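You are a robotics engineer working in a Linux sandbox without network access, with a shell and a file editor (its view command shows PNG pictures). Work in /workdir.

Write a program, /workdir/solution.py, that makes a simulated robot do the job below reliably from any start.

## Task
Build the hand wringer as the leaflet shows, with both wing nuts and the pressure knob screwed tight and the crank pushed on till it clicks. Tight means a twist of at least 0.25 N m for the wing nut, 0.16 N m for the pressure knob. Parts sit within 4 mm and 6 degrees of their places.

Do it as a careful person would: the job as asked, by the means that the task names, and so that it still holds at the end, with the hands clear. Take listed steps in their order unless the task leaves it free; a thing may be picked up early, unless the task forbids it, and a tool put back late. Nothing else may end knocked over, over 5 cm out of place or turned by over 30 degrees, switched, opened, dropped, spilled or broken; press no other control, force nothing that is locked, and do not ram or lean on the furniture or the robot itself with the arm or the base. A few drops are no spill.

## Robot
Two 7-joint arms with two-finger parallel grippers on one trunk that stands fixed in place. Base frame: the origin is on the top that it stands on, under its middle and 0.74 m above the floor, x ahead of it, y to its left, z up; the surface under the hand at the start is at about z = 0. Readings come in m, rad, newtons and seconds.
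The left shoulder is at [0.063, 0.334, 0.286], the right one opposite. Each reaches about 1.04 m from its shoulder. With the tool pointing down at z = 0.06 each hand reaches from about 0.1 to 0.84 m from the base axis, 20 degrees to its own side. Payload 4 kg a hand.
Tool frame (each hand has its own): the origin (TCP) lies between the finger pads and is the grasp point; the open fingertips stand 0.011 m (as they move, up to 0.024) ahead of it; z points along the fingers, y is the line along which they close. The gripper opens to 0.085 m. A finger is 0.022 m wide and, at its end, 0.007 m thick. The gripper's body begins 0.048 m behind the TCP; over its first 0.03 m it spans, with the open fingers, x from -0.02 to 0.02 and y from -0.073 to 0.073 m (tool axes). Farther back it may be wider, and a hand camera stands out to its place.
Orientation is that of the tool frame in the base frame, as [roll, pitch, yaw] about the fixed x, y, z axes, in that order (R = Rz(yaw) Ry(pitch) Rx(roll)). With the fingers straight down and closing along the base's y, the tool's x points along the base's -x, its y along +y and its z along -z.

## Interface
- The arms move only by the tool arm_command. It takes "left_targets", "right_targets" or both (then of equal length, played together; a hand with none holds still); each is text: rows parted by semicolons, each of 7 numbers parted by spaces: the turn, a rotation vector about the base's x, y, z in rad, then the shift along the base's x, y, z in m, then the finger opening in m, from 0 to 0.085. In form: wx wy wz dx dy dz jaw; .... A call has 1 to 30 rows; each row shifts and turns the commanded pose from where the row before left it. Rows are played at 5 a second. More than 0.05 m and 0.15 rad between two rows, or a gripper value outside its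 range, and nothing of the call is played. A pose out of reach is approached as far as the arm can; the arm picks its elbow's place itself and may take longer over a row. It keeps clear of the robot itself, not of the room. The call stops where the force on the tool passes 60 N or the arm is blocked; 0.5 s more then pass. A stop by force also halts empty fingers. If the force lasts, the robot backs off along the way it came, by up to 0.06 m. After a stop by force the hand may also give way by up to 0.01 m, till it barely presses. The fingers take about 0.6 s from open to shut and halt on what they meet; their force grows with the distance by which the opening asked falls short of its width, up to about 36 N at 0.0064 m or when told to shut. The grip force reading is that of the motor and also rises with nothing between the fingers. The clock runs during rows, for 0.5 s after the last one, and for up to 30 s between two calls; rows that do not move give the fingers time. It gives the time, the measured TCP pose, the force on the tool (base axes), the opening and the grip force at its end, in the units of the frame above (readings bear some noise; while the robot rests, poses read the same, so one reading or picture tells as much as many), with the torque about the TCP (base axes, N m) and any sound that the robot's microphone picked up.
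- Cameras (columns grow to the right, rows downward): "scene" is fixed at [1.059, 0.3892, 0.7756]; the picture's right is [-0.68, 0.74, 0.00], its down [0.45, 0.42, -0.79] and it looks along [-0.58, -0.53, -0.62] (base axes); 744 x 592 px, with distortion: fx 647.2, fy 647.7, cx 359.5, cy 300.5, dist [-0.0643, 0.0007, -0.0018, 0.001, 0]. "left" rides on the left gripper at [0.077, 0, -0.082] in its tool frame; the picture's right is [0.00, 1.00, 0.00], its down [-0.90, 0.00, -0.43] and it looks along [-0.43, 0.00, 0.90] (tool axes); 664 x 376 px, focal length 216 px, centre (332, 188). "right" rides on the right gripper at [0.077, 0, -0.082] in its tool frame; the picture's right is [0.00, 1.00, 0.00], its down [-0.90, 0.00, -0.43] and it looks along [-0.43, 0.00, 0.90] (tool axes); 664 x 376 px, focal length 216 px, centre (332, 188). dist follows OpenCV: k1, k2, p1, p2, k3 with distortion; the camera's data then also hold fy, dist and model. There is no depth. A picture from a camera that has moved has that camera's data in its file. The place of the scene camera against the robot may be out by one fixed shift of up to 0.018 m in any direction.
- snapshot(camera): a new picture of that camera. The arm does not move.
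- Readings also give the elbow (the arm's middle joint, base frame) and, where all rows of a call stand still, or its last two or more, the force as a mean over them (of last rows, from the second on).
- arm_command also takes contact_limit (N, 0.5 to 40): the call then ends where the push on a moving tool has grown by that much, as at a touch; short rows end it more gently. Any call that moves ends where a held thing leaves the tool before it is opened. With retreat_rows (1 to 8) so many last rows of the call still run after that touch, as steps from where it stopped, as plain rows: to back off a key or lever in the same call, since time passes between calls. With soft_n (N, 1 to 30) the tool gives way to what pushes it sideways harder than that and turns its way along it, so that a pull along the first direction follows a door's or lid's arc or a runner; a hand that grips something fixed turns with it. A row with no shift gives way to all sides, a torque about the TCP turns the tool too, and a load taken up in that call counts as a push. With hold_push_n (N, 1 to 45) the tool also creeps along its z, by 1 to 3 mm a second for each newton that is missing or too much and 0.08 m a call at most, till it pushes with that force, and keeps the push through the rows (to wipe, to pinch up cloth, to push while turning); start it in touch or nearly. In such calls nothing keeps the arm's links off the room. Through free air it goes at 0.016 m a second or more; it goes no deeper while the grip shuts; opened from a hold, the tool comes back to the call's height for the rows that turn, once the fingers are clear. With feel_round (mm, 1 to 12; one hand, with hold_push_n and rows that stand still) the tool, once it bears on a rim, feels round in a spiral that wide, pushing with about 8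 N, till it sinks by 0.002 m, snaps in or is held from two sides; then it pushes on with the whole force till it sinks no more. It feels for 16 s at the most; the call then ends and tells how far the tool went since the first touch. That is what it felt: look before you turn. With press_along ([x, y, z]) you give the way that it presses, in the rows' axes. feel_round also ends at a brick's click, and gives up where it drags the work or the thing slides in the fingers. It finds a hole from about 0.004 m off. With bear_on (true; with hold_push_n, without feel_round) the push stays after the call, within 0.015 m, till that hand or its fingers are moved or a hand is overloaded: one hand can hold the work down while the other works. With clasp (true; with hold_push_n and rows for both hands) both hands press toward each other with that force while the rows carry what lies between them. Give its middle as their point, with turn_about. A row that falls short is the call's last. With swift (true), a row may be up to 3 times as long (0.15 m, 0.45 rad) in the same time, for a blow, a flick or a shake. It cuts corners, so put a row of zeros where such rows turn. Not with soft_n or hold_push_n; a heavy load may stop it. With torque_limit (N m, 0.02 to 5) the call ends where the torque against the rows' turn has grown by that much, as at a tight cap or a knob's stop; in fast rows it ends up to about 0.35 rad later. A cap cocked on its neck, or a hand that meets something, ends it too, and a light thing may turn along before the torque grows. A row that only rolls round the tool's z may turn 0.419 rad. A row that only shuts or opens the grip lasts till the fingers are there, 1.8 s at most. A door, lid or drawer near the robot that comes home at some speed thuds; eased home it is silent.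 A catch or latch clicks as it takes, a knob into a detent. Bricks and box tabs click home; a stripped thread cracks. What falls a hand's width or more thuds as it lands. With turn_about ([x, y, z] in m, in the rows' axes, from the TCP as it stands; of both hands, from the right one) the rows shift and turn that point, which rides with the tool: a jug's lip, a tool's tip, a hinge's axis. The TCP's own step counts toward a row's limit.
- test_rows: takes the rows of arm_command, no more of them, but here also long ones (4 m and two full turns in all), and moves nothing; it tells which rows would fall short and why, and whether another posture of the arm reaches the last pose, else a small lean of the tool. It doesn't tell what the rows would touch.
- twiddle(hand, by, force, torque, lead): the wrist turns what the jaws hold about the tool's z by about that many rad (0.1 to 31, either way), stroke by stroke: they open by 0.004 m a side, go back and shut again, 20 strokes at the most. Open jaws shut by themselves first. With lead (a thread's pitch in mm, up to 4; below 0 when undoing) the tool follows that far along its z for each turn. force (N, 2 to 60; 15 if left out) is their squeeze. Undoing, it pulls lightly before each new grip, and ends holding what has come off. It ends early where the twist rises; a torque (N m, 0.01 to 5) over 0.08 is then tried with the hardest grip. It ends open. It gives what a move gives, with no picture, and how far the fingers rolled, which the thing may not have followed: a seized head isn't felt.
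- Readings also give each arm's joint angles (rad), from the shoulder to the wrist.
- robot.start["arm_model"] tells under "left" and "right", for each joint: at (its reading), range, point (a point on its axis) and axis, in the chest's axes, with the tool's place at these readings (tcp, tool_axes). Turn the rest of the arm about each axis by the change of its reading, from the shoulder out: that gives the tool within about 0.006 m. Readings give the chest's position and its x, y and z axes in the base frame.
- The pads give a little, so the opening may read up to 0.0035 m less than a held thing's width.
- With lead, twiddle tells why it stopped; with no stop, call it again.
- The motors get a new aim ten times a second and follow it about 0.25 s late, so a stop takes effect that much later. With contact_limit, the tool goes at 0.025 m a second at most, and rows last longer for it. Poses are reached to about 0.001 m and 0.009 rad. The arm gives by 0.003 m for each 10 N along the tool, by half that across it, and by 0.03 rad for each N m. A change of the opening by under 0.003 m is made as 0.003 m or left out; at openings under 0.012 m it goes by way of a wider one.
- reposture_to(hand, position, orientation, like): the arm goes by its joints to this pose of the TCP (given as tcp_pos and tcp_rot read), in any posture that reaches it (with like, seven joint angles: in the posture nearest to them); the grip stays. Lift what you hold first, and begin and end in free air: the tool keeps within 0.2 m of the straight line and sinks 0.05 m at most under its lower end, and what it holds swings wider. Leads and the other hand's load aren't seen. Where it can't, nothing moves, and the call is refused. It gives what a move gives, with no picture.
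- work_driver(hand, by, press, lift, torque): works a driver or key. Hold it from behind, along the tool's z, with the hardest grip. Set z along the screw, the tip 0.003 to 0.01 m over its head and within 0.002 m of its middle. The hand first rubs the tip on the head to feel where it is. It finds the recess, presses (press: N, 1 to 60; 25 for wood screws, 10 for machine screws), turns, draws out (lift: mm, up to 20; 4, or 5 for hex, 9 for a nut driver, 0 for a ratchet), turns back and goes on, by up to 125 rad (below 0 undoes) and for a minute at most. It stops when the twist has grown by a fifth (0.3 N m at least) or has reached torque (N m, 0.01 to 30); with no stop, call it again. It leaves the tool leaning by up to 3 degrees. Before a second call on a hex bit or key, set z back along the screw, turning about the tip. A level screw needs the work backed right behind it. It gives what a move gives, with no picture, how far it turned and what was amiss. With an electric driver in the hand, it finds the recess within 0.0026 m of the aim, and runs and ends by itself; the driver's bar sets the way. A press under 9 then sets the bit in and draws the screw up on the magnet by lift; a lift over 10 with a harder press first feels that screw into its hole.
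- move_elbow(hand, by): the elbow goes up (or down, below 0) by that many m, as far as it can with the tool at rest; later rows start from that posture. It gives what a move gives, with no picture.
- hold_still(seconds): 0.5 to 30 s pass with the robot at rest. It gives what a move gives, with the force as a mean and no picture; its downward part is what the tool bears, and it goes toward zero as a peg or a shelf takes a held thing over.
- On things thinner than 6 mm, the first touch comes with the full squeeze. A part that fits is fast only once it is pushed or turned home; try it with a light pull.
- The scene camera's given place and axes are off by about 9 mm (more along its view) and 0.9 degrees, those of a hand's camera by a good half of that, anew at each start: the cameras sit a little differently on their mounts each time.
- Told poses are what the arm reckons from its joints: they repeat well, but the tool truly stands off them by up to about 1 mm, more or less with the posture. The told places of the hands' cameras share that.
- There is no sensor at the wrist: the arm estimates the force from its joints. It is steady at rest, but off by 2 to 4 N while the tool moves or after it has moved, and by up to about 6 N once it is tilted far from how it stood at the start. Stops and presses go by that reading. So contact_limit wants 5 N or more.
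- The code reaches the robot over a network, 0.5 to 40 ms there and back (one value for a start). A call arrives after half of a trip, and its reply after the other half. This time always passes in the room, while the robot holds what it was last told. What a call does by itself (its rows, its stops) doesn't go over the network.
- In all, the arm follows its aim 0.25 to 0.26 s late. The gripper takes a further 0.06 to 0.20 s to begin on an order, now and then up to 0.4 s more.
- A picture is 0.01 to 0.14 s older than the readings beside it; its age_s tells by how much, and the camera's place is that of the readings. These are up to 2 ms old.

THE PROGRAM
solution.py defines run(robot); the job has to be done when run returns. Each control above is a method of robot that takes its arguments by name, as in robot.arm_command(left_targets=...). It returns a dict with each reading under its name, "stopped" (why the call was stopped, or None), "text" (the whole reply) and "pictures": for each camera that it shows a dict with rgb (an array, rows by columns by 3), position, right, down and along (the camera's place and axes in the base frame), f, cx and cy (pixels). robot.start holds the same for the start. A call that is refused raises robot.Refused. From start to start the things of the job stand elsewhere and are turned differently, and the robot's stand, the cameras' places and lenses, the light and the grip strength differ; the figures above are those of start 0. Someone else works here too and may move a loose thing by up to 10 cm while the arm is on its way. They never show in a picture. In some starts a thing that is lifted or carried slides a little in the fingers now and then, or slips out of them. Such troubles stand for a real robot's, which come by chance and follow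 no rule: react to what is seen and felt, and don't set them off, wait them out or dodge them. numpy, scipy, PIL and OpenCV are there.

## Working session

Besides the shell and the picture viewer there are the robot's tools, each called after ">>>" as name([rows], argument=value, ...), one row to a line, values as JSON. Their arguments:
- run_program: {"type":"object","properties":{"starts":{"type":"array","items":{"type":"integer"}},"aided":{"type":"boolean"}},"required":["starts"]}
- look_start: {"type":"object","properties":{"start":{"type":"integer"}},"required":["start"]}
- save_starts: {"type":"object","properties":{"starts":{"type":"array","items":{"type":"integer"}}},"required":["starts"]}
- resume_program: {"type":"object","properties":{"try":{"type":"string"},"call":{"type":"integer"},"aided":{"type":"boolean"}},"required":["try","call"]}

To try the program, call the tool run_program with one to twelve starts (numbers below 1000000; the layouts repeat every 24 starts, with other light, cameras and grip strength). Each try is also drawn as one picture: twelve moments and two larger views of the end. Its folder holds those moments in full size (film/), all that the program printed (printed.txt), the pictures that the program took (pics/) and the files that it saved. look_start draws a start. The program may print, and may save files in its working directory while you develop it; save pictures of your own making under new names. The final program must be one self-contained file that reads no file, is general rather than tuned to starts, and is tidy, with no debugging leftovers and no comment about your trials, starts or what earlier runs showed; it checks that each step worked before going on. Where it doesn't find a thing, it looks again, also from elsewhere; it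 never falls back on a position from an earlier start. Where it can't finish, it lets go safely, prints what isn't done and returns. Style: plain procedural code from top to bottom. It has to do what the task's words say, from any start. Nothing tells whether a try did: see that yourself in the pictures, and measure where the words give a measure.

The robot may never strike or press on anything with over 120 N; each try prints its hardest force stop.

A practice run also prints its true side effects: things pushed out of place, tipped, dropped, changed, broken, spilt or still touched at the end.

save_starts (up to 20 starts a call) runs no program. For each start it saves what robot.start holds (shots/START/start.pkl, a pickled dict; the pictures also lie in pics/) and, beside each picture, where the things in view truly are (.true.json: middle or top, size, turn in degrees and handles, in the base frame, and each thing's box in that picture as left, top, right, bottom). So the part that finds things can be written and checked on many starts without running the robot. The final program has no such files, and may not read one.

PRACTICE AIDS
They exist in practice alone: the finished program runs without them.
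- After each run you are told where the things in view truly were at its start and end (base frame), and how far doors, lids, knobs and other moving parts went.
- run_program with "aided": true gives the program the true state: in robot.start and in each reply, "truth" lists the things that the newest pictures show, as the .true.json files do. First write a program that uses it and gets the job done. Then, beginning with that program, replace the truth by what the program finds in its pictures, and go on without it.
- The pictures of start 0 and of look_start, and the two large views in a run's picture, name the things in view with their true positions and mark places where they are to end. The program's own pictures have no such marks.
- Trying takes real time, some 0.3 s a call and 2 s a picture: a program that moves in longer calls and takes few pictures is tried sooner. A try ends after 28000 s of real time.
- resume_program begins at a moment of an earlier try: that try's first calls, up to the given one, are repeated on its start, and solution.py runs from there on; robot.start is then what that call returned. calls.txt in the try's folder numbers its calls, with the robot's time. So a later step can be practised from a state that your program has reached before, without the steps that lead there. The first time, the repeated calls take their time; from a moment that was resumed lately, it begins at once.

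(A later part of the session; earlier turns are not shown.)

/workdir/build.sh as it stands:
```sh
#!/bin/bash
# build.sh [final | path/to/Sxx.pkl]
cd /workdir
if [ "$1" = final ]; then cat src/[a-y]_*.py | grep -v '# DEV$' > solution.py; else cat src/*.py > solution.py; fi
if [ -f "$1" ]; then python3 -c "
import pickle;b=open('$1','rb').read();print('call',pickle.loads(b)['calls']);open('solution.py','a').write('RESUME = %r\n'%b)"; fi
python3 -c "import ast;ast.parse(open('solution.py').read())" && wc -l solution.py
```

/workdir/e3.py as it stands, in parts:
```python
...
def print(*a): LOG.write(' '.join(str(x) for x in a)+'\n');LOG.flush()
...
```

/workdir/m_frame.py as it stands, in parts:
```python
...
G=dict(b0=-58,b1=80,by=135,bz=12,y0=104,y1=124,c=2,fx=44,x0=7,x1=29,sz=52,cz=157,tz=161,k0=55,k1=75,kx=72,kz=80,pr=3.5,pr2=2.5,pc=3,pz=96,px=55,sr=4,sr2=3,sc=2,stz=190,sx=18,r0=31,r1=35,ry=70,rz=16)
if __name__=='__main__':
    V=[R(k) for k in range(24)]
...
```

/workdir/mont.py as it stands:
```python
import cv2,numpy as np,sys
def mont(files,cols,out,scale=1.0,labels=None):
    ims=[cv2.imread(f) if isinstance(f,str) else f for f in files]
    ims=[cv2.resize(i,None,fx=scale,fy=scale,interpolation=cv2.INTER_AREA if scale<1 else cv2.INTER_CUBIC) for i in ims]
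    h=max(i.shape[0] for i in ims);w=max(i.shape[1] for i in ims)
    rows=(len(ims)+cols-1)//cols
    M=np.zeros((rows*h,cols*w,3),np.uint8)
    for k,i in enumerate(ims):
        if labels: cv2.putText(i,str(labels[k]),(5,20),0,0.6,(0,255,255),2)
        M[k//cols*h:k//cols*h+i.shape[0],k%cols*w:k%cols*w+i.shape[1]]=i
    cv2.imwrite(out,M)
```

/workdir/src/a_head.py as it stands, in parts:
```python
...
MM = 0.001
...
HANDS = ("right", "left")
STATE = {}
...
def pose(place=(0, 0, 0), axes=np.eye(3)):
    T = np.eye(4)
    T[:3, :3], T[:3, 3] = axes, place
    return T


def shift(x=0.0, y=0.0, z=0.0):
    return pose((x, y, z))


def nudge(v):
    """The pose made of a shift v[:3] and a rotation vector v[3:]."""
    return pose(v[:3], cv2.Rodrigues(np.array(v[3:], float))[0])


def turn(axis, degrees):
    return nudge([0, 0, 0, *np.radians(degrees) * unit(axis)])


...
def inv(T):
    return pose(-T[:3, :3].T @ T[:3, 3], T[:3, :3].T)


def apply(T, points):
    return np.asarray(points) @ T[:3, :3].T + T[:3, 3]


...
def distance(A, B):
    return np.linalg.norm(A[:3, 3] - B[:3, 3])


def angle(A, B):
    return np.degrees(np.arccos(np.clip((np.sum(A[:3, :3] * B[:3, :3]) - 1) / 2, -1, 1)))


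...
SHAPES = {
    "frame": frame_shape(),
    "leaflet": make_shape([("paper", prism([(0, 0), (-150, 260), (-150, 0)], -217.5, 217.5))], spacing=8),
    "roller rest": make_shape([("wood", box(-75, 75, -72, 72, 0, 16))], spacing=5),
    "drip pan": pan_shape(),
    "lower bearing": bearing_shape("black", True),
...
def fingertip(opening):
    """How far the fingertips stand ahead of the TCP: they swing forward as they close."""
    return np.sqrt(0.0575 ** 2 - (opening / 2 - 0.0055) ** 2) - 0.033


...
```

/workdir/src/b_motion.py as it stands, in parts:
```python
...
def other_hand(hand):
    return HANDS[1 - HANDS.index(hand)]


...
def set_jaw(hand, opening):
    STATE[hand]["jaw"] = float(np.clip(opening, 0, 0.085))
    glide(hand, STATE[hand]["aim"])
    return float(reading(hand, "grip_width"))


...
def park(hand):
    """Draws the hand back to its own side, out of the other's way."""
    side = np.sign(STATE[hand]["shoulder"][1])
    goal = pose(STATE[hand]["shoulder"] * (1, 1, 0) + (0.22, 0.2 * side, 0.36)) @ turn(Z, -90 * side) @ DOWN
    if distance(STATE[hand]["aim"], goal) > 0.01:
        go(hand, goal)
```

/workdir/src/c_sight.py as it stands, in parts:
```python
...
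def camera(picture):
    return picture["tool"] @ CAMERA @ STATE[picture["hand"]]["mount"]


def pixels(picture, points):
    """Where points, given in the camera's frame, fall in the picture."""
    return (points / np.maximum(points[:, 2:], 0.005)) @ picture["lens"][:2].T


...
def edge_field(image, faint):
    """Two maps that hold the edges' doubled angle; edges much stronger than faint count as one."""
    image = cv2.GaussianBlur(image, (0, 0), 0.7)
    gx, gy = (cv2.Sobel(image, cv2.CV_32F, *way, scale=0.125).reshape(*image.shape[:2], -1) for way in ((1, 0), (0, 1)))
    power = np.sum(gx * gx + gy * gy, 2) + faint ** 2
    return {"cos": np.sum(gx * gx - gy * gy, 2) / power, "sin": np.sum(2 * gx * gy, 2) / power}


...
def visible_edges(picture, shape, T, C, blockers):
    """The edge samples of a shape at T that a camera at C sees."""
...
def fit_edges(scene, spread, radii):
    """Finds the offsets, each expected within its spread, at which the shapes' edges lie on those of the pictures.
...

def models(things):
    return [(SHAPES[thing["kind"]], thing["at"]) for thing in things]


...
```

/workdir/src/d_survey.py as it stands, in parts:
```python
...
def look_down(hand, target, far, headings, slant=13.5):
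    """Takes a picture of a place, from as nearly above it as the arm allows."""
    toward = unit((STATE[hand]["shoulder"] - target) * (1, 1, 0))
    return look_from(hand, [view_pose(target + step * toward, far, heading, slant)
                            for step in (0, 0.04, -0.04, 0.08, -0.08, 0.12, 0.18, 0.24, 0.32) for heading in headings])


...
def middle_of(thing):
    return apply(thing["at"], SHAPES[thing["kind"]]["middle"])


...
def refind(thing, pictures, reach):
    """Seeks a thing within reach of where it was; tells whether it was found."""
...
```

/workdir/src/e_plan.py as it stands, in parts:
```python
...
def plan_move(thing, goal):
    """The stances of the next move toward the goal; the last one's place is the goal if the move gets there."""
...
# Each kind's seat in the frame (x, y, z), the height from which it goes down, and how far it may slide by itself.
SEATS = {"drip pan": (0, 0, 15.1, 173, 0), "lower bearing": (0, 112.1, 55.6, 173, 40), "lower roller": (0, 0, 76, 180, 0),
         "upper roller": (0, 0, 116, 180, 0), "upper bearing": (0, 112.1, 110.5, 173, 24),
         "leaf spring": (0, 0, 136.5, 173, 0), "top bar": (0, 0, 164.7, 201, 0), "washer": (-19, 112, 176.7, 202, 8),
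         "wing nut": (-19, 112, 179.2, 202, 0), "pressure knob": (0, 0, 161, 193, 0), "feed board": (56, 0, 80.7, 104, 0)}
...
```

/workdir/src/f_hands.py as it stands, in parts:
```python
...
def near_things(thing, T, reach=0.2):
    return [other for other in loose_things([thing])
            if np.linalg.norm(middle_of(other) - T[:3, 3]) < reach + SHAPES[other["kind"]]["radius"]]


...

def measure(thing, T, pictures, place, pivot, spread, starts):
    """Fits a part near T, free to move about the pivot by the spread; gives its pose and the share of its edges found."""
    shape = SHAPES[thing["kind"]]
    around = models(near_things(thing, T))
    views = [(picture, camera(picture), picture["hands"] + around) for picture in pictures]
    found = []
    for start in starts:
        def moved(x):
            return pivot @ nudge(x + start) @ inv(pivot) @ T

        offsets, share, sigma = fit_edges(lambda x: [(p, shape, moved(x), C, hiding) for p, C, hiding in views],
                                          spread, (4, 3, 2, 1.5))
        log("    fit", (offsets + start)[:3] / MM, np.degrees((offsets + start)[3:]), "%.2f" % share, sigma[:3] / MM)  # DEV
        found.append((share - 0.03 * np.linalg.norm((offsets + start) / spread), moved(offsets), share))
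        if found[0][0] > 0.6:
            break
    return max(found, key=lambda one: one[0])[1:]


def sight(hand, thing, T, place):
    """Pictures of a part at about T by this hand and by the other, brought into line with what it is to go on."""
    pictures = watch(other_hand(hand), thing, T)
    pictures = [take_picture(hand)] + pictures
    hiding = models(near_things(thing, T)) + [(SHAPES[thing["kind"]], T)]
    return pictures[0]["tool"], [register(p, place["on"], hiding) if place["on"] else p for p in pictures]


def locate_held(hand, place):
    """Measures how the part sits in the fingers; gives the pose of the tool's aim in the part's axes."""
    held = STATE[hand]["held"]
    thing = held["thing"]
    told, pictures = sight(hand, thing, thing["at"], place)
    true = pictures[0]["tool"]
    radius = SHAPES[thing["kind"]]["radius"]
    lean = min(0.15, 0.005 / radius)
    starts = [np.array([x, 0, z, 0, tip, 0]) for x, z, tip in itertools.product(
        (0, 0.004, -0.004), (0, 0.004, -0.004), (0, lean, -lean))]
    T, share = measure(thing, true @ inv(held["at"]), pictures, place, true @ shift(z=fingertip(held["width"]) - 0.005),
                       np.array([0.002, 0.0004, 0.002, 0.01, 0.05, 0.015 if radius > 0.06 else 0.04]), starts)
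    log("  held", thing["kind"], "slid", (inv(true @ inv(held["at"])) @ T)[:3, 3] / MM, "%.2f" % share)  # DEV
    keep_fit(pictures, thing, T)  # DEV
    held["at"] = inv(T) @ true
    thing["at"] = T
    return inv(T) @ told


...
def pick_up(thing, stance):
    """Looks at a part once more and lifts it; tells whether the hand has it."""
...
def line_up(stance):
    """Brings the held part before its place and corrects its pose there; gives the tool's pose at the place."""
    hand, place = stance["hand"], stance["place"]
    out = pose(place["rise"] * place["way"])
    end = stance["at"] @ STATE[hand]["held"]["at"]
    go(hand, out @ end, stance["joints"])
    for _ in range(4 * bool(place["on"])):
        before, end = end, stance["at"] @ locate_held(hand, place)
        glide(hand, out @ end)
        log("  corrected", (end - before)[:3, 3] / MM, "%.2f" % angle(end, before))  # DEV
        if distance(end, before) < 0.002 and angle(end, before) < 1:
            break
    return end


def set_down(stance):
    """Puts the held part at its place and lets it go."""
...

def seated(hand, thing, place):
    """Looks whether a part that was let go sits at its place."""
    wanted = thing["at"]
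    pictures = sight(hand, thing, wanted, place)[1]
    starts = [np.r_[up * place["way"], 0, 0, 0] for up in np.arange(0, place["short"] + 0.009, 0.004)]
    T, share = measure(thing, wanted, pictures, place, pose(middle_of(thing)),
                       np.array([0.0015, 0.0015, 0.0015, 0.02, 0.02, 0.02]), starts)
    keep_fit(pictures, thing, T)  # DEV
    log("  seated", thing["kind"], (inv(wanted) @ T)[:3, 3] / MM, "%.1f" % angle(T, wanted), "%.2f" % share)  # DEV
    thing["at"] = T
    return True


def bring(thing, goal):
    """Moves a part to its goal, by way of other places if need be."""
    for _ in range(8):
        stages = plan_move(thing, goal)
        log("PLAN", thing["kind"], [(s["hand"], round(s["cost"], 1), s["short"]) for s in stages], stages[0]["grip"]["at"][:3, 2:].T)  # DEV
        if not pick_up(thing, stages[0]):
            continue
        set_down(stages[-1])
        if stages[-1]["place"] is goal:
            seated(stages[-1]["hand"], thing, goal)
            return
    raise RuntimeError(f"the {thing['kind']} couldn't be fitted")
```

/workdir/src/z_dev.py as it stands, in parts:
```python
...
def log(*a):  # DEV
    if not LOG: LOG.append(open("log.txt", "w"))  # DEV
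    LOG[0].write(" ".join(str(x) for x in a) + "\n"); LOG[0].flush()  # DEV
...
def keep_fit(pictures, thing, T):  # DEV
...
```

```bash
cd /workdir; grep -E "CHECK|PLAN|TRUTH|gripped|held|corrected|left |seated|refound|registered|stop" runs/009_start0/log.txt | grep -v " off " | grep -v "^route\|picture" | cut -c1-200
```

```text
calibrated left [-0.128 -1.67  11.223] [ 0.003  0.001 -0.   ] [-1.083 -0.907  1.273] [0.    0.002 0.002] 0.8271688370113479
CHECKPOINT 0 calls 44 clock 98.6 cpu 53
PLAN drip pan [('right', np.float64(0.0), np.float64(0.0)), ('right', np.float64(0.6), np.float64(0.0))] [[ 0.     0.    -1.   ]
refound drip pan 1.77 moved [ 0.249 -0.828 -1.077] 179.8 low -1.1
  TRUTH 19 est-true [ 0.255  0.579 -1.21 ] yaw 66.7 157.0 tilt 0 true in frame [150.29  487.418  10.84 ]
  gripped drip pan 58.0 of 57.6
  registered right [-0.828 -0.173  0.352] [-0.312 -0.563  0.266] 0.70 [0.572 0.376 1.278]
  registered left [ 1.049  0.668 -0.99 ] [-0.185 -0.48   1.418] 0.82 [0.143 0.206 0.253]
  held drip pan slid [-0.086 -0.605 -0.257] 0.74
  TRUTH 21 est-true [-0.709  0.093 -2.285] yaw 0.3 90.0 tilt 0 true in frame [  0.835   0.882 185.746]
  corrected [ 0.219 -0.128  0.564] 0.56
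63 arm_command {'contact_limit': 14} 165.3 stopped in row 16 (right hand): the force on the tool changed by as much as was asked; the commanded pose now lies on the row's line, as far along as the too
  left -0.2 short 0.0
  registered right [-0.579 -0.067 -0.159] [ 0.068  0.948 -0.997] 0.77 [0.266 0.117 0.099]
  registered left [1.472 1.707 0.081] [-0.96  -2.004  2.66 ] 0.80 [0.214 0.12  0.162]
  TRUTH 23 est-true [ 0.374  0.485 -2.326] yaw -0.1 90.0 tilt 0 true in frame [-0.312 -0.366 27.748]
  seated drip pan [-0.134  0.172 -0.527] 1.1 0.89
CHECKPOINT 1 calls 70 clock 177.2 cpu 57
PLAN lower bearing [('right', np.float64(0.0), np.float64(0.0)), ('right', np.float64(2.8), np.float64(0.028))] [[ 0.     0.    -1.   ]
refound lower bearing 1.92 moved [-0.555 -0.726  0.21 ] 1.2 low -0.8
  TRUTH 25 est-true [-0.354 -0.469 -0.284] yaw 160.3 70.0 tilt 0 true in frame [ 127.523 -120.55    13.819]
  gripped lower bearing 29.7 of 29.6
  registered right [ 0.419 -0.123 -0.221] [ 0.058  1.505 -1.769] 0.79 [0.144 0.07  0.193]
  registered left [0.964 1.074 0.853] [-1.492  0.155  2.327] 0.86 [0.626 0.545 0.707]
  held lower bearing slid [ 0.492 -0.034 -0.204] 0.71
  TRUTH 27 est-true [-0.466 -0.538 -0.842] yaw -179.8 90.0 tilt 0 true in frame [   0.694 -111.116  186.922]
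  corrected [-0.867 -0.027 -0.186] 1.47
  registered right [ 0.077 -0.132  0.737] [ 2.348 -0.944  0.618] 0.78 [0.127 0.071 0.186]
  registered left [0.54  0.702 0.4  ] [-2.137  1.766  2.316] 0.84 [0.633 0.548 0.72 ]
  held lower bearing slid [-0.432 -0.043  0.604] 0.71
  TRUTH 29 est-true [-0.236 -0.394 -1.331] yaw 180.0 90.0 tilt 2 true in frame [   0.694 -111.116  186.922]
  corrected [-0.018  0.025  0.382] 0.34
  left 28.0 short 0.028
  registered right [-0.023 -0.087  0.501] [ 2.709 -1.142  0.764] 0.76 [0.117 0.041 0.15 ]
  registered left [ 0.512  1.422 -2.189] [ 0.455  2.657 -2.353] 0.79 [0.107 0.227 0.303]
  TRUTH 31 est-true [ 0.458  0.247 -0.207] yaw 179.6 89.0 tilt 0 true in frame [  -0.415 -112.299   69.925]
  seated lower bearing [-0.044 -0.123  1.117] 0.6 0.65
CHECKPOINT 2 calls 105 clock 241.5 cpu 69
PLAN lower bearing [('right', np.float64(0.6), np.float64(0.0)), ('right', np.float64(2.5), np.float64(0.028))] [[ 0.     0.    -1.   ]
refound lower bearing 1.62 moved [-0.217 -0.192  0.571] 0.5 low -0.4
  TRUTH 33 est-true [-0.388  0.078 -0.14 ] yaw 62.8 -27.0 tilt 0 true in frame [  43.463 -167.443   13.971]
  gripped lower bearing 29.7 of 29.6
  registered right [-0.095 -0.303  0.594] [-3.982 -1.826 -1.147] 0.77 [0.144 0.077 0.168]
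  registered left [1.061 0.866 0.608] [-1.34  -0.968  2.66 ] 0.86 [0.456 0.355 0.48 ]
  held lower bearing slid [-1.053  0.022 -0.112] 0.72
  TRUTH 35 est-true [-1.493 -0.17  -1.279] yaw 0.1 90.0 tilt 0 true in frame [  0.978 112.883 186.569]
  corrected [-0.347 -0.356  0.965] 2.46
  registered right [-0.007 -0.128  0.441] [-3.274 -0.94  -0.926] 0.78 [0.152 0.078 0.173]
  registered left [0.866 0.536 0.322] [-1.939  0.022  2.064] 0.86 [0.473 0.365 0.492]
  held lower bearing slid [-0.156 -0.015 -0.116] 0.71
  TRUTH 37 est-true [-0.842  0.561 -1.251] yaw 0.1 90.0 tilt 2 true in frame [  0.977 111.885 187.57 ]
  corrected [ 0.014  0.19  -0.03 ] 0.08
  left 28.1 short 0.028
  registered right [-0.003 -0.051  0.12 ] [-3.087 -1.583 -1.147] 0.77 [0.124 0.044 0.126]
  registered left [0.458 0.584 0.119] [-2.66   1.346  2.349] 0.81 [0.257 0.12  0.219]
  TRUTH 39 est-true [-0.426  0.286 -0.182] yaw -0.1 90.0 tilt 0 true in frame [ -0.132 111.7    69.571]
  seated lower bearing [-0.643 -0.154  0.789] 0.5 0.73
CHECKPOINT 3 calls 139 clock 320.3 cpu 86
PLAN lower roller [('right', np.float64(0.5), np.float64(0.0)), ('right', np.float64(0.3), np.float64(0.0))] [[ 0.     0.    -1.   ]
refound lower roller 1.75 moved [-0.522 -0.35  -0.256] 0.1 low 5.1
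  TRUTH 41 est-true [ 0.247 -0.554 -0.722] yaw 93.5 93.0 tilt 90 true in frame [  38.374 -247.416   27.102]
  gripped lower roller 39.6 of 40.0
  registered right [-0.632 -0.188  0.646] [-0.905  0.12  -0.53 ] 0.88 [0.307 0.164 0.191]
  registered left [1.026 1.075 0.497] [-1.461  0.17   2.008] 0.79 [0.204 0.206 0.362]
  held lower roller slid [-0.571  0.785 -0.619] 0.67
  TRUTH 43 est-true [0.056 2.097 0.693] yaw -0.3 0.0 tilt 86 true in frame [ -0.152  15.872 178.723]
  corrected [ 0.277 -1.064  0.996] 1.26
  registered right [-0.671 -0.266  0.462] [-1.847 -0.369 -1.34 ] 0.87 [0.412 0.169 0.248]
  registered left [0.985 1.062 0.212] [-1.336 -0.254  2.152] 0.79 [0.22  0.212 0.395]
  held lower roller slid [0.001 0.307 0.071] 0.66
  TRUTH 45 est-true [-0.693  2.374  0.733] yaw 0.2 1.0 tilt 87 true in frame [  0.847  14.873 179.723]
  corrected [-0.097 -0.325 -0.273] 0.16
167 arm_command {'contact_limit': 14} 379.1 stopped in row 11 (right hand): the force on the tool changed by as much as was asked; the commanded pose now lies on the row's line, as far along as the to
  left 8.8 short 0.0
  registered right [-0.53  -0.312  0.758] [-0.734 -0.418 -1.027] 0.88 [0.305 0.155 0.183]
  registered left [1.27  1.242 0.402] [-0.994 -0.311  2.223] 0.80 [0.205 0.207 0.37 ]
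  held lower roller slid [ 0.307 -2.89  -0.48 ] 0.77
  TRUTH 47 est-true [-0.308  0.114  0.092] yaw -0.0 0.0 tilt 92 true in frame [  0.845  13.871 178.725]
  corrected [-0.609  1.741  1.807] 2.07
  registered right [-0.919 -0.278  0.114] [-1.784 -0.513 -1.595] 0.87 [0.422 0.188 0.239]
  registered left [1.427 1.084 0.324] [-0.926  0.476  2.341] 0.76 [0.213 0.205 0.394]
  held lower roller slid [ 0.213 -0.185 -1.22 ] 0.88
  TRUTH 49 est-true [ 0.158 -0.186 -0.801] yaw 0.1 0.0 tilt 90 true in frame [  0.85   16.873 179.72 ]
  corrected [-0.14  -0.082  0.478] 0.39
  left 1.9 short 0.0
  registered right [-0.89  -0.436  0.067] [-1.653  0.399 -1.285] 0.82 [0.2   0.111 0.14 ]
  registered left [1.136 1.076 0.55 ] [-1.088  0.134  1.808] 0.79 [0.255 0.192 0.382]
  TRUTH 51 est-true [-0.372  0.009 -0.725] yaw 0.1 0.0 tilt 90 true in frame [ 0.756 16.713 78.72 ]
  seated lower roller [0.395 0.222 2.039] 0.2 0.87
CHECKPOINT 4 calls 185 clock 397.7 cpu 93
PLAN upper roller [('right', np.float64(0.5), np.float64(0.0)), ('right', np.float64(0.2), np.float64(0.0))] [[ 0.     0.    -1.   ]
refound upper roller 1.54 moved [-0.022 -0.056 -0.427] 0.0 low 4.9
  TRUTH 53 est-true [-0.23  -0.248 -1.081] yaw -86.5 93.0 tilt 90 true in frame [  60.274 -326.444   27.206]
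  gripped upper roller 39.6 of 40.0
  registered right [0.093 0.203 0.096] [-0.225 -2.18   0.255] 0.86 [0.092 0.085 0.15 ]
  registered left [ 1.289  1.044 -0.676] [-1.23  -0.088  1.647] 0.83 [0.276 0.24  0.426]
  held upper roller slid [ 0.009 -0.224  0.101] 0.78
  TRUTH 55 est-true [ 0.241  0.49  -0.915] yaw -0.1 180.0 tilt 90 true in frame [ -0.171  -0.125 180.748]
  corrected [-0.218  0.195 -0.006] 0.20
  left 1.6 short 0.0
  registered right [0.214 0.266 0.007] [-0.469 -0.692  0.097] 0.75 [0.085 0.061 0.102]
  registered left [ 1.462  0.356 -0.701] [-0.114 -2.279  1.227] 0.78 [0.143 0.131 0.164]
  TRUTH 57 est-true [ 0.451  0.099 -0.342] yaw 0.1 -180.0 tilt 90 true in frame [ -1.229  -0.223 117.749]
  seated upper roller [-0.778 -0.125  1.406] 0.5 0.88
CHECKPOINT 5 calls 212 clock 456.0 cpu 100
PLAN upper bearing [('right', np.float64(0.0), np.float64(0.0)), ('right', np.float64(2.0), np.float64(0.016))] [[ 0.     0.    -1.   ]
refound upper bearing 2.34 moved [ 0.123 -0.224 -1.104] 0.2 low -1.2
  TRUTH 59 est-true [ 0.395 -0.415 -1.077] yaw 74.5 165.0 tilt 0 true in frame [ 222.371 -240.67    13.921]
  gripped upper bearing 29.7 of 29.6
  registered right [ 0.012 -0.202  0.812] [ 3.334 -1.669  0.366] 0.76 [0.149 0.073 0.199]
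  registered left [ 1.373  1.238 -0.06 ] [-1.729 -0.664  2.093] 0.87 [0.379 0.333 0.498]
  held upper bearing slid [-0.436 -0.059  0.616] 0.75
  TRUTH 61 est-true [ 0.614  0.221 -1.986] yaw 179.8 -90.0 tilt 0 true in frame [  -0.306 -112.113  187.925]
  corrected [-0.717 -0.074  0.193] 0.71
  left 16.2 short 0.016
  registered right [0.109 0.033 0.851] [ 3.248 -1.777  1.107] 0.76 [0.157 0.086 0.198]
  registered left [0.611 1.181 0.701] [-1.417 -0.404  2.057] 0.85 [0.444 0.294 0.429]
  TRUTH 63 est-true [ 0.345  0.639 -1.949] yaw 179.9 -90.0 tilt 4 true in frame [  -0.362 -112.208  127.925]
  seated upper bearing [ 0.096 -0.579  2.475] 0.5 0.73
CHECKPOINT 6 calls 239 clock 513.2 cpu 111
PLAN upper bearing [('right', np.float64(0.0), np.float64(0.0)), ('right', np.float64(1.7), np.float64(0.014))] [[ 0.     0.    -1.   ]
refound upper bearing 2.41 moved [-0.003 -0.149 -0.019] 0.6 low -1.6
  TRUTH 65 est-true [-0.227 -0.181 -1.425] yaw 114.0 24.0 tilt 0 true in frame [ 245.288 -305.699   14.002]
  gripped upper bearing 29.7 of 29.6
  registered right [-0.108 -0.538  0.532] [-3.626 -1.572 -1.25 ] 0.75 [0.154 0.077 0.188]
  registered left [ 0.809  0.867 -0.302] [-0.849 -0.008  2.97 ] 0.84 [0.304 0.212 0.372]
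  held upper bearing slid [-0.425 -0.113  0.165] 0.74
  TRUTH 67 est-true [-0.383  0.454 -2.076] yaw 180.0 90.0 tilt 0 true in frame [ -0.023 111.886 187.571]
  corrected [ 0.291 -0.523  0.367] 0.88
  left 13.5 short 0.014
  registered right [-0.118 -0.421  0.312] [-3.676 -1.466 -1.448] 0.80 [0.149 0.081 0.184]
  registered left [0.55  0.894 0.081] [-1.597  0.443  2.147] 0.80 [0.253 0.162 0.222]
  TRUTH 69 est-true [ 0.101 -0.04  -0.354] yaw -179.6 90.0 tilt 3 true in frame [ -0.08  111.789 125.571]
  seated upper bearing [0.451 0.378 1.726] 2.1 0.83
CHECKPOINT 7 calls 267 clock 571.2 cpu 126
PLAN leaf spring [('right', np.float64(0.0), np.float64(0.0)), ('right', np.float64(0.1), np.float64(0.0))] [[ 0.     0.    -1.   ]
refound leaf spring 2.13 moved [ 0.503  0.828 -0.994] 179.9 low -0.7
  TRUTH 71 est-true [ 0.141  0.455 -0.997] yaw 87.7 178.0 tilt 0 true in frame [ 47.12  353.547  10.146]
  gripped leaf spring 23.9 of 24.0
280 arm_command {} 600.6 stopped in row 3 (right hand): the held thing left the tool; the commanded pose is now the measured one
```

View /workdir/runs/009_start0/film.png

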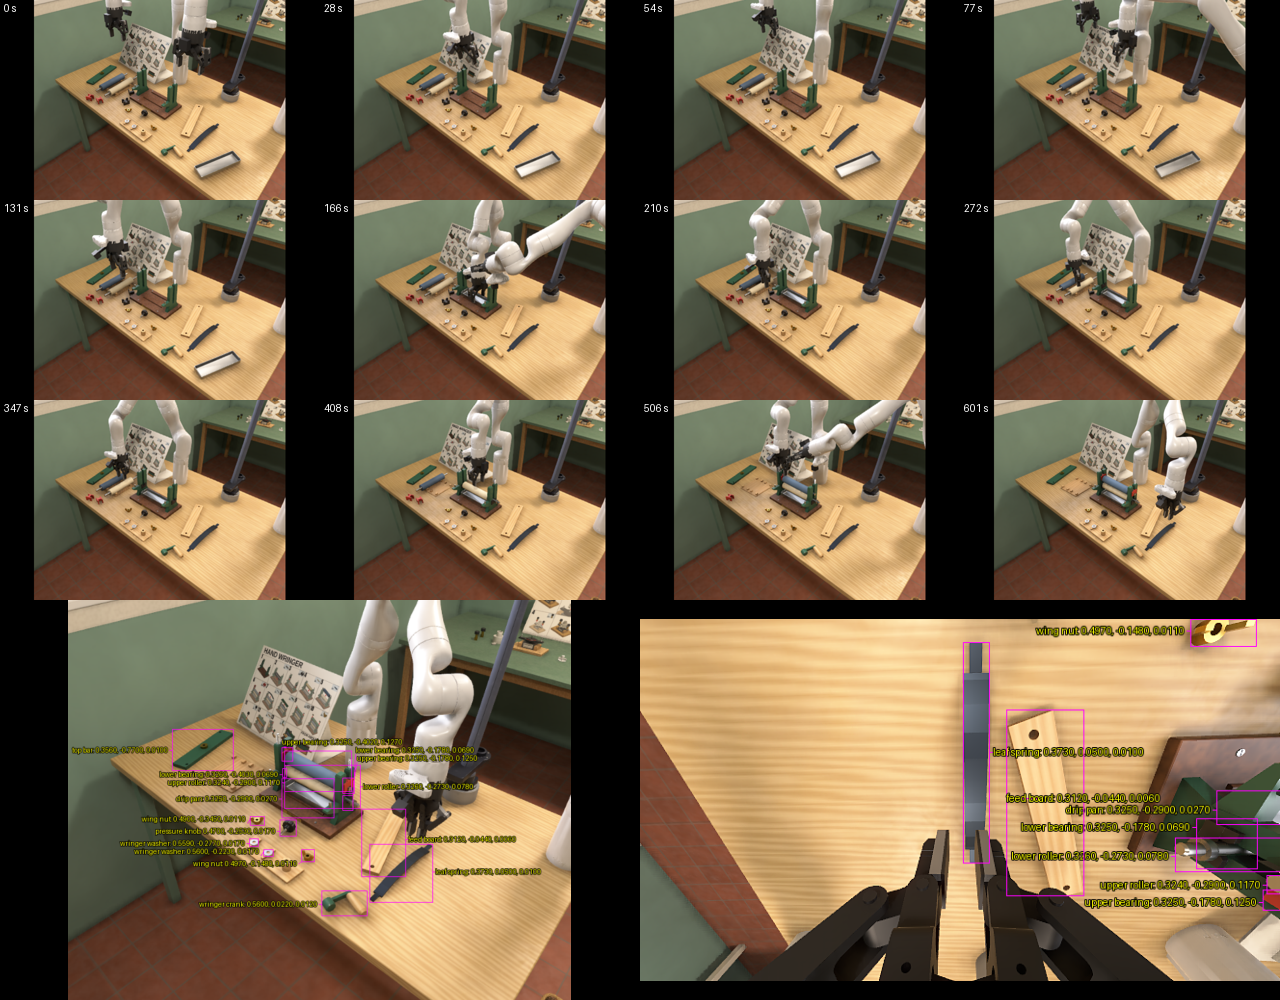

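```bash
cd /workdir && tail -12 runs/009_start0/log.txt | cut -c1-220; python3 - <<'EOF'
from mont import mont
import cv2,numpy as np
def stack(run,ns,out,W=1500):
    ims=[cv2.imread(f'runs/{run}/F%03d.png'%n) for n in ns];rows=[];cur=[]
    for n,i in zip(ns,ims):
        cv2.putText(i,str(n),(5,20),0,0.6,(0,255,255),2)
        if sum(c.shape[1] for c in cur)+i.shape[1]>W: rows.append(cur);cur=[]
        cur.append(i)
    rows.append(cur)
    R=[np.hstack([np.pad(i,((0,max(len(j) for j in r)-len(i)),(0,6),(0,0))) for i in r]) for r in rows]
    cv2.imwrite(out,np.vstack([np.pad(r,((0,4),(0,max(x.shape[1] for x in R)-r.shape[1]),(0,0))) for r in R]))
stack('009_start0',[21,27,35,43,63,31],'v/a.png',1750)
EOF
cat > stack.py <<'EOF'
import cv2,numpy as np,sys,glob
def stack(run,ns,out,W=1750,scale=1.0):
    ims=[cv2.imread(glob.glob(f'runs/{run}*/F%03d.png'%n)[0]) for n in ns];rows=[];cur=[]
    for n,i in zip(ns,ims):
        cv2.putText(i,str(n),(5,20),0,0.6,(0,255,255),2)
        if cur and sum(c.shape[1] for c in cur)+i.shape[1]>W: rows.append(cur);cur=[]
        cur.append(i)
    rows.append(cur)
    R=[np.hstack([np.pad(i,((0,max(len(j) for j in r)-len(i)),(0,6),(0,0))) for i in r]) for r in rows]
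    M=np.vstack([np.pad(r,((0,4),(0,max(x.shape[1] for x in R)-r.shape[1]),(0,0))) for r in R])
    cv2.imwrite(out,cv2.resize(M,None,fx=scale,fy=scale,interpolation=cv2.INTER_AREA))
if __name__=='__main__':stack(sys.argv[1],[int(a) for a in sys.argv[2:]],'v/a.png',1850,0.8)
EOF
```

```text
276 arm_command {} 594.6 
    right off [-0.042  0.037 -0.067] 0.3 q [ 0.902  0.738  0.012  1.621 -0.016  0.784 -0.925] F [0.4 0.  1. ] w 38.4
277 arm_command {'contact_limit': 14} 596.3 
    right off [-0.042 -0.363 -0.067] 0.3 q [ 0.902  0.791  0.012  1.641 -0.017  0.712 -0.925] F [0.5 0.2 0.7] w 38.4
278 arm_command {} 597.9 
    right off [ 0.058 -0.363  0.233] 0.3 q [ 0.902  0.791  0.012  1.641 -0.017  0.71  -0.923] F [0.9 0.  1.1] w 23.9
  gripped leaf spring 23.9 of 24.0
279 arm_command {} 599.2 
    right off [ 0.258 -0.463  0.233] 0.2 q [ 0.904  0.721  0.012  1.618 -0.017  0.805 -0.925] F [ 1.  -0.2 -3.2] w 23.9
route right [array([0.372, 0.064, 0.233]), array([ 0.325, -0.29 ,  0.255])] [ 0.325 -0.29   0.205]
280 arm_command {} 600.6 stopped in row 3 (right hand): the held thing left the tool; the commanded pose is now the measured one
    right off [ -0.042   0.437 -86.267] 0.2 q [ 0.913  0.611  0.019  1.545 -0.009  0.984 -0.934] F [ 1.3 -0.2 -0.2] w 15.6
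```

View /workdir/v/a.png

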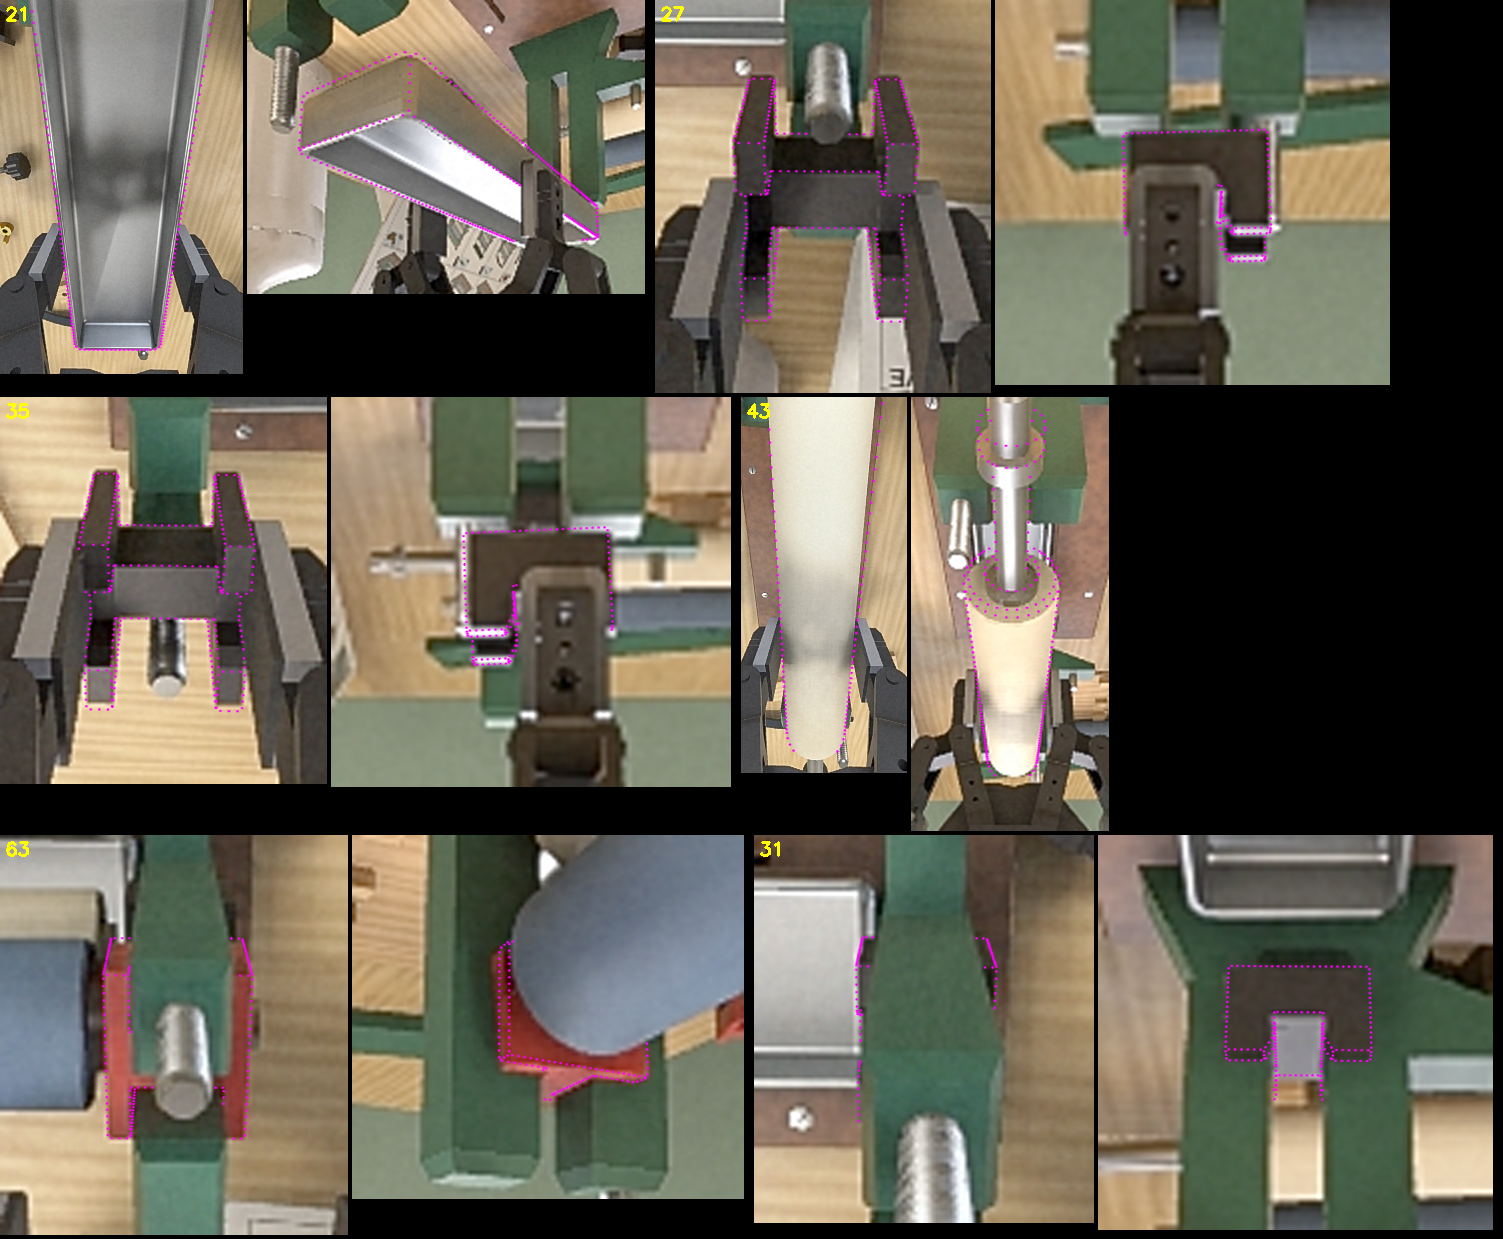

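```bash
cd /workdir && python3 - <<'EOF'
p='/workdir/src/c_sight.py';s=open(p).read()
s=s.replace('''np.maximum(points[:, 2:], 0.005)) @''','''np.maximum(points[..., 2:], 0.005)) @''')
s=s.replace('''def models(things):''','''def scan_edges(shape, poses, views):
    """How well the edges that show at the first of the poses lie on those of the pictures at each of them."""
    scores = np.zeros(len(poses))
    for picture, C, hiding in views:
        index = visible_edges(picture, shape, poses[0], C, hiding)
        if len(index):
            moves = inv(C) @ np.array(poses)
            spots, ahead = (pixels(picture, points @ moves[:, :3, :3].transpose(0, 2, 1) + moves[:, None, :3, 3])
                            for points in (shape["at"][index], shape["at"][index] + 1e-4 * shape["tangent"][index]))
            along = ahead - spots
            length = np.minimum(np.linalg.norm(along[0], axis=1) * 1e4 * shape["length"][index], 4)
            doubled = 2 * np.arctan2(along[..., 0], -along[..., 1])
            cos, sin = (cv2.remap(values, np.float32(spots), None, cv2.INTER_LINEAR)
                        for values in edge_field(picture["rgb"], 7).values())
            scores += (cos * np.cos(doubled) + sin * np.sin(doubled)) @ length
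    return scores


def models(things):''')
open(p,'w').write(s)

p='/workdir/src/e_plan.py';s=open(p).read()
s=s.replace('(0, 0, 76, 180, 0)','(0, 0, 77.3, 182, 0)').replace('(0, 0, 116, 180, 0)','(0, 0, 117.2, 182, 0)').replace('112.1, 110.5, 173','112.1, 111.8, 173').replace('(0, 0, 136.5, 173, 0)','(0, 0, 137.8, 173, 0)')
open(p,'w').write(s)

p='/workdir/src/f_hands.py';s=open(p).read()
i=s.index('def measure(');j=s.index('def sight(')
s=s[:i]+'''def measure(thing, T, pictures, pivot, spread, strays):
    """Fits a part that is at T to within the spread, or has strayed by one of these offsets, both taken about the
    pivot; gives its pose and the share of its edges that were found."""
    shape = SHAPES[thing["kind"]]
    around = models(near_things(thing, T))
    views = [(picture, camera(picture), picture["hands"] + around) for picture in pictures]

    def moved(offsets):
        return pivot @ nudge(offsets) @ inv(pivot) @ T

    poses = [T] + [moved(offsets) for offsets in strays]
    starts = [0]
    for i in scan_edges(shape, poses, views).argsort()[::-1][:60]:
        if len(starts) < 5 and all(np.abs(apply(poses[i] - poses[k], shape["points"])).max() > 0.0025 for k in starts[1:]):
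            starts.append(i)
    found = []
    for number, i in enumerate(starts):
        start = np.array(strays[i - 1]) * (i > 0)
        offsets, share, sigma = fit_edges(lambda x: [(p, shape, moved(start + x), C, hiding) for p, C, hiding in views],
                                          np.array(spread) * (2 if number else 1), (3, 2, 2, 1.5))
        log("    fit", (offsets + start)[:3] / MM, np.degrees((offsets + start)[3:]), "%.2f" % share, sigma[:3] / MM)  # DEV
        found.append((share - 0.05 * (number > 0), moved(start + offsets), share))
    return max(found, key=lambda one: one[0])[1:]


'''+s[j:]
i=s.index('    radius = SHAPES[thing["kind"]]["radius"]\n    lean');j=s.index('    log("  held"')
s=s[:i]+'''    radius = SHAPES[thing["kind"]]["radius"]
    slides = [(x, 0, z, 0, tip, 0) for x in np.arange(-8, 8.1) * 0.0012 for z in np.arange(-4, 8.1) * 0.0012
              for tip in np.arange(-0.25, 0.251, min(0.05, 0.0015 / radius))]
    T, share = measure(thing, true @ inv(held["at"]), pictures, true @ shift(z=fingertip(held["width"]) - 0.007),
                       (0.0006, 0.0002, 0.0006, 0.003, 0.004, 0.005 if radius > 0.06 else 0.015), slides)
'''+s[j:]
s=s.replace('''        if distance(end, before) < 0.002 and angle(end, before) < 1:''','''        if distance(end, before) < 0.003 and angle(end, before) < 2:''')
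i=s.index('def seated(')
s=s[:i]+'''def seated(hand, thing, place):
    """Looks whether a part that was let go sits at its place."""
    wanted = thing["at"]
    pictures = sight(hand, thing, wanted, place)[1]
    strays = [(*up * place["way"], *lean * axis) for up in np.arange(0, place["rise"], 0.0012)
              for axis in wanted[:3, :2].T for lean in np.arange(-4, 5) * 0.002 / SHAPES[thing["kind"]]["radius"]]
    thing["at"], share = measure(thing, wanted, pictures, pose(middle_of(thing)), [0.001] * 3 + [0.012] * 3, strays)
    keep_fit(pictures, thing, thing["at"])  # DEV
    log("  seated", thing["kind"], (inv(wanted) @ thing["at"])[:3, 3] / MM, "%.1f" % angle(thing["at"], wanted), "%.2f" % share)  # DEV
    return True


def search(thing):
    """Seeks a part that isn't where it was, ever farther from there."""
    middle, pictures = middle_of(thing) * (1, 1, 0), []
    hands = sorted(HANDS, key=lambda hand: np.linalg.norm(STATE[hand]["shoulder"] - middle) + 0.2 * (hand == "left"))
    for hand, aside, far, reach in ((hands[0], 0.05, 0.27, 0.15), (hands[0], 0.17, 0.36, 0.35), (hands[1], 0.2, 0.4, 0.6)):
        park(other_hand(hand))
        set_jaw(hand, 0.085)
        for heading in range(0, 360, 180 if aside < 0.1 else 90):
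            pictures += look_down(hand, middle + apply(turn(Z, heading), aside * X), far, (heading, heading + 90, heading - 90))
        if refind(thing, pictures, reach):
            return
    raise RuntimeError(f"the {thing['kind']} wasn't found again")


def bring(thing, goal):
    """Moves a part to its goal, by way of other places if need be."""
    for _ in range(8):
        try:
            if thing.get("lost"):
                search(thing)
            stages = plan_move(thing, goal)
            log("PLAN", thing["kind"], [(s["hand"], round(float(s["cost"]), 1), float(s["short"])) for s in stages], stages[0]["grip"]["at"][:3, 2], stages[0]["grip"]["at"][:3, 3] / MM)  # DEV
            if not pick_up(thing, stages[0]):
                continue
            set_down(stages[-1])
            if stages[-1]["place"] is goal:
                seated(stages[-1]["hand"], thing, goal)
                return
        except RuntimeError as trouble:
            print(trouble)
            log("TROUBLE", trouble)  # DEV
    raise RuntimeError(f"the {thing['kind']} couldn't be fitted")
'''
open(p,'w').write(s)
EOF
./build.sh runs/009_start0/S07.pkl
```

```text
call 267
1699 solution.py
```

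>>> resume_program(try="009_start0", call=267, aided=true)

```text
start 0: the program crashed; ended at 923 s after 162 calls; force stops 0; side effects: none; picture: runs/010_start0/film.png
truly, at the start (base frame, m): drip pan middle [0.475, 0.198, 0.011], turned 157.0 degrees; lower bearing middle [0.453, -0.41, 0.013], turned 70.0 degrees; upper bearing middle [0.571, -0.595, 0.013], turned 24.0 degrees; lower bearing middle [0.369, -0.457, 0.013], turned -27.0 degrees; upper bearing middle [0.548, -0.53, 0.013], turned 165.0 degrees; lower roller middle [0.364, -0.537, 0.026], turned 93.0 degrees; upper roller middle [0.386, -0.616, 0.026], turned 93.0 degrees; leaf spring middle [0.372, 0.064, 0.01], turned 178.0 degrees; top bar middle [0.356, -0.77, 0.01], turned 15.0 degrees; wringer washer middle [0.559, -0.277, 0.017], turned 89.0 degrees; wringer washer middle [0.56, -0.223, 0.017], turned 89.0 degrees; feed board middle [0.312, -0.044, 0.006], turned -162.0 degrees; wing nut middle [0.497, -0.148, 0.011], turned 93.0 degrees; wing nut middle [0.49, -0.345, 0.011], turned 140.0 degrees; pressure knob middle [0.47, -0.253, 0.017], turned 14.0 degrees; wringer crank middle [0.56, 0.022, 0.012], turned 163.0 degrees
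truly, at the end (base frame, m): drip pan middle [0.325, -0.29, 0.027], turned 90.0 degrees; lower bearing middle [0.326, -0.403, 0.069], turned 90.0 degrees; upper bearing middle [0.325, -0.178, 0.125], turned 90.0 degrees; lower bearing middle [0.325, -0.178, 0.069], turned 90.0 degrees; upper bearing middle [0.325, -0.402, 0.127], turned -90.0 degrees; lower roller middle [0.326, -0.273, 0.078], turned 0.0 degrees; upper roller middle [0.324, -0.29, 0.117], turned -180.0 degrees; leaf spring middle [0.326, -0.29, 0.149], turned -90.0 degrees; top bar middle [0.325, -0.29, 0.175], turned -90.0 degrees; wringer washer middle [0.559, -0.277, 0.017], turned 89.0 degrees; wringer washer middle [0.552, -0.232, 0.014], turned -129.0 degrees; feed board middle [0.312, -0.044, 0.006], turned -162.0 degrees; wing nut middle [0.497, -0.148, 0.011], turned 93.0 degrees; wing nut middle [0.49, -0.345, 0.011], turned 140.0 degrees; pressure knob middle [0.47, -0.253, 0.017], turned 14.0 degrees; wringer crank middle [0.56, 0.022, 0.012], turned 163.0 degrees
the leaf spring slipped out of the fingers
the washer slipped out of the fingers
Traceback (most recent call last):
  File "solution.py", line 1658, in run
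    bring(thing, goal_of(kind, side))
    ~~~~~^^^^^^^^^^^^^^^^^^^^^^^^^^^^
  File "solution.py", line 1644, in bring
    raise RuntimeError(f"the {thing['kind']} couldn't be fitted")
RuntimeError: the washer couldn't be fitted
```

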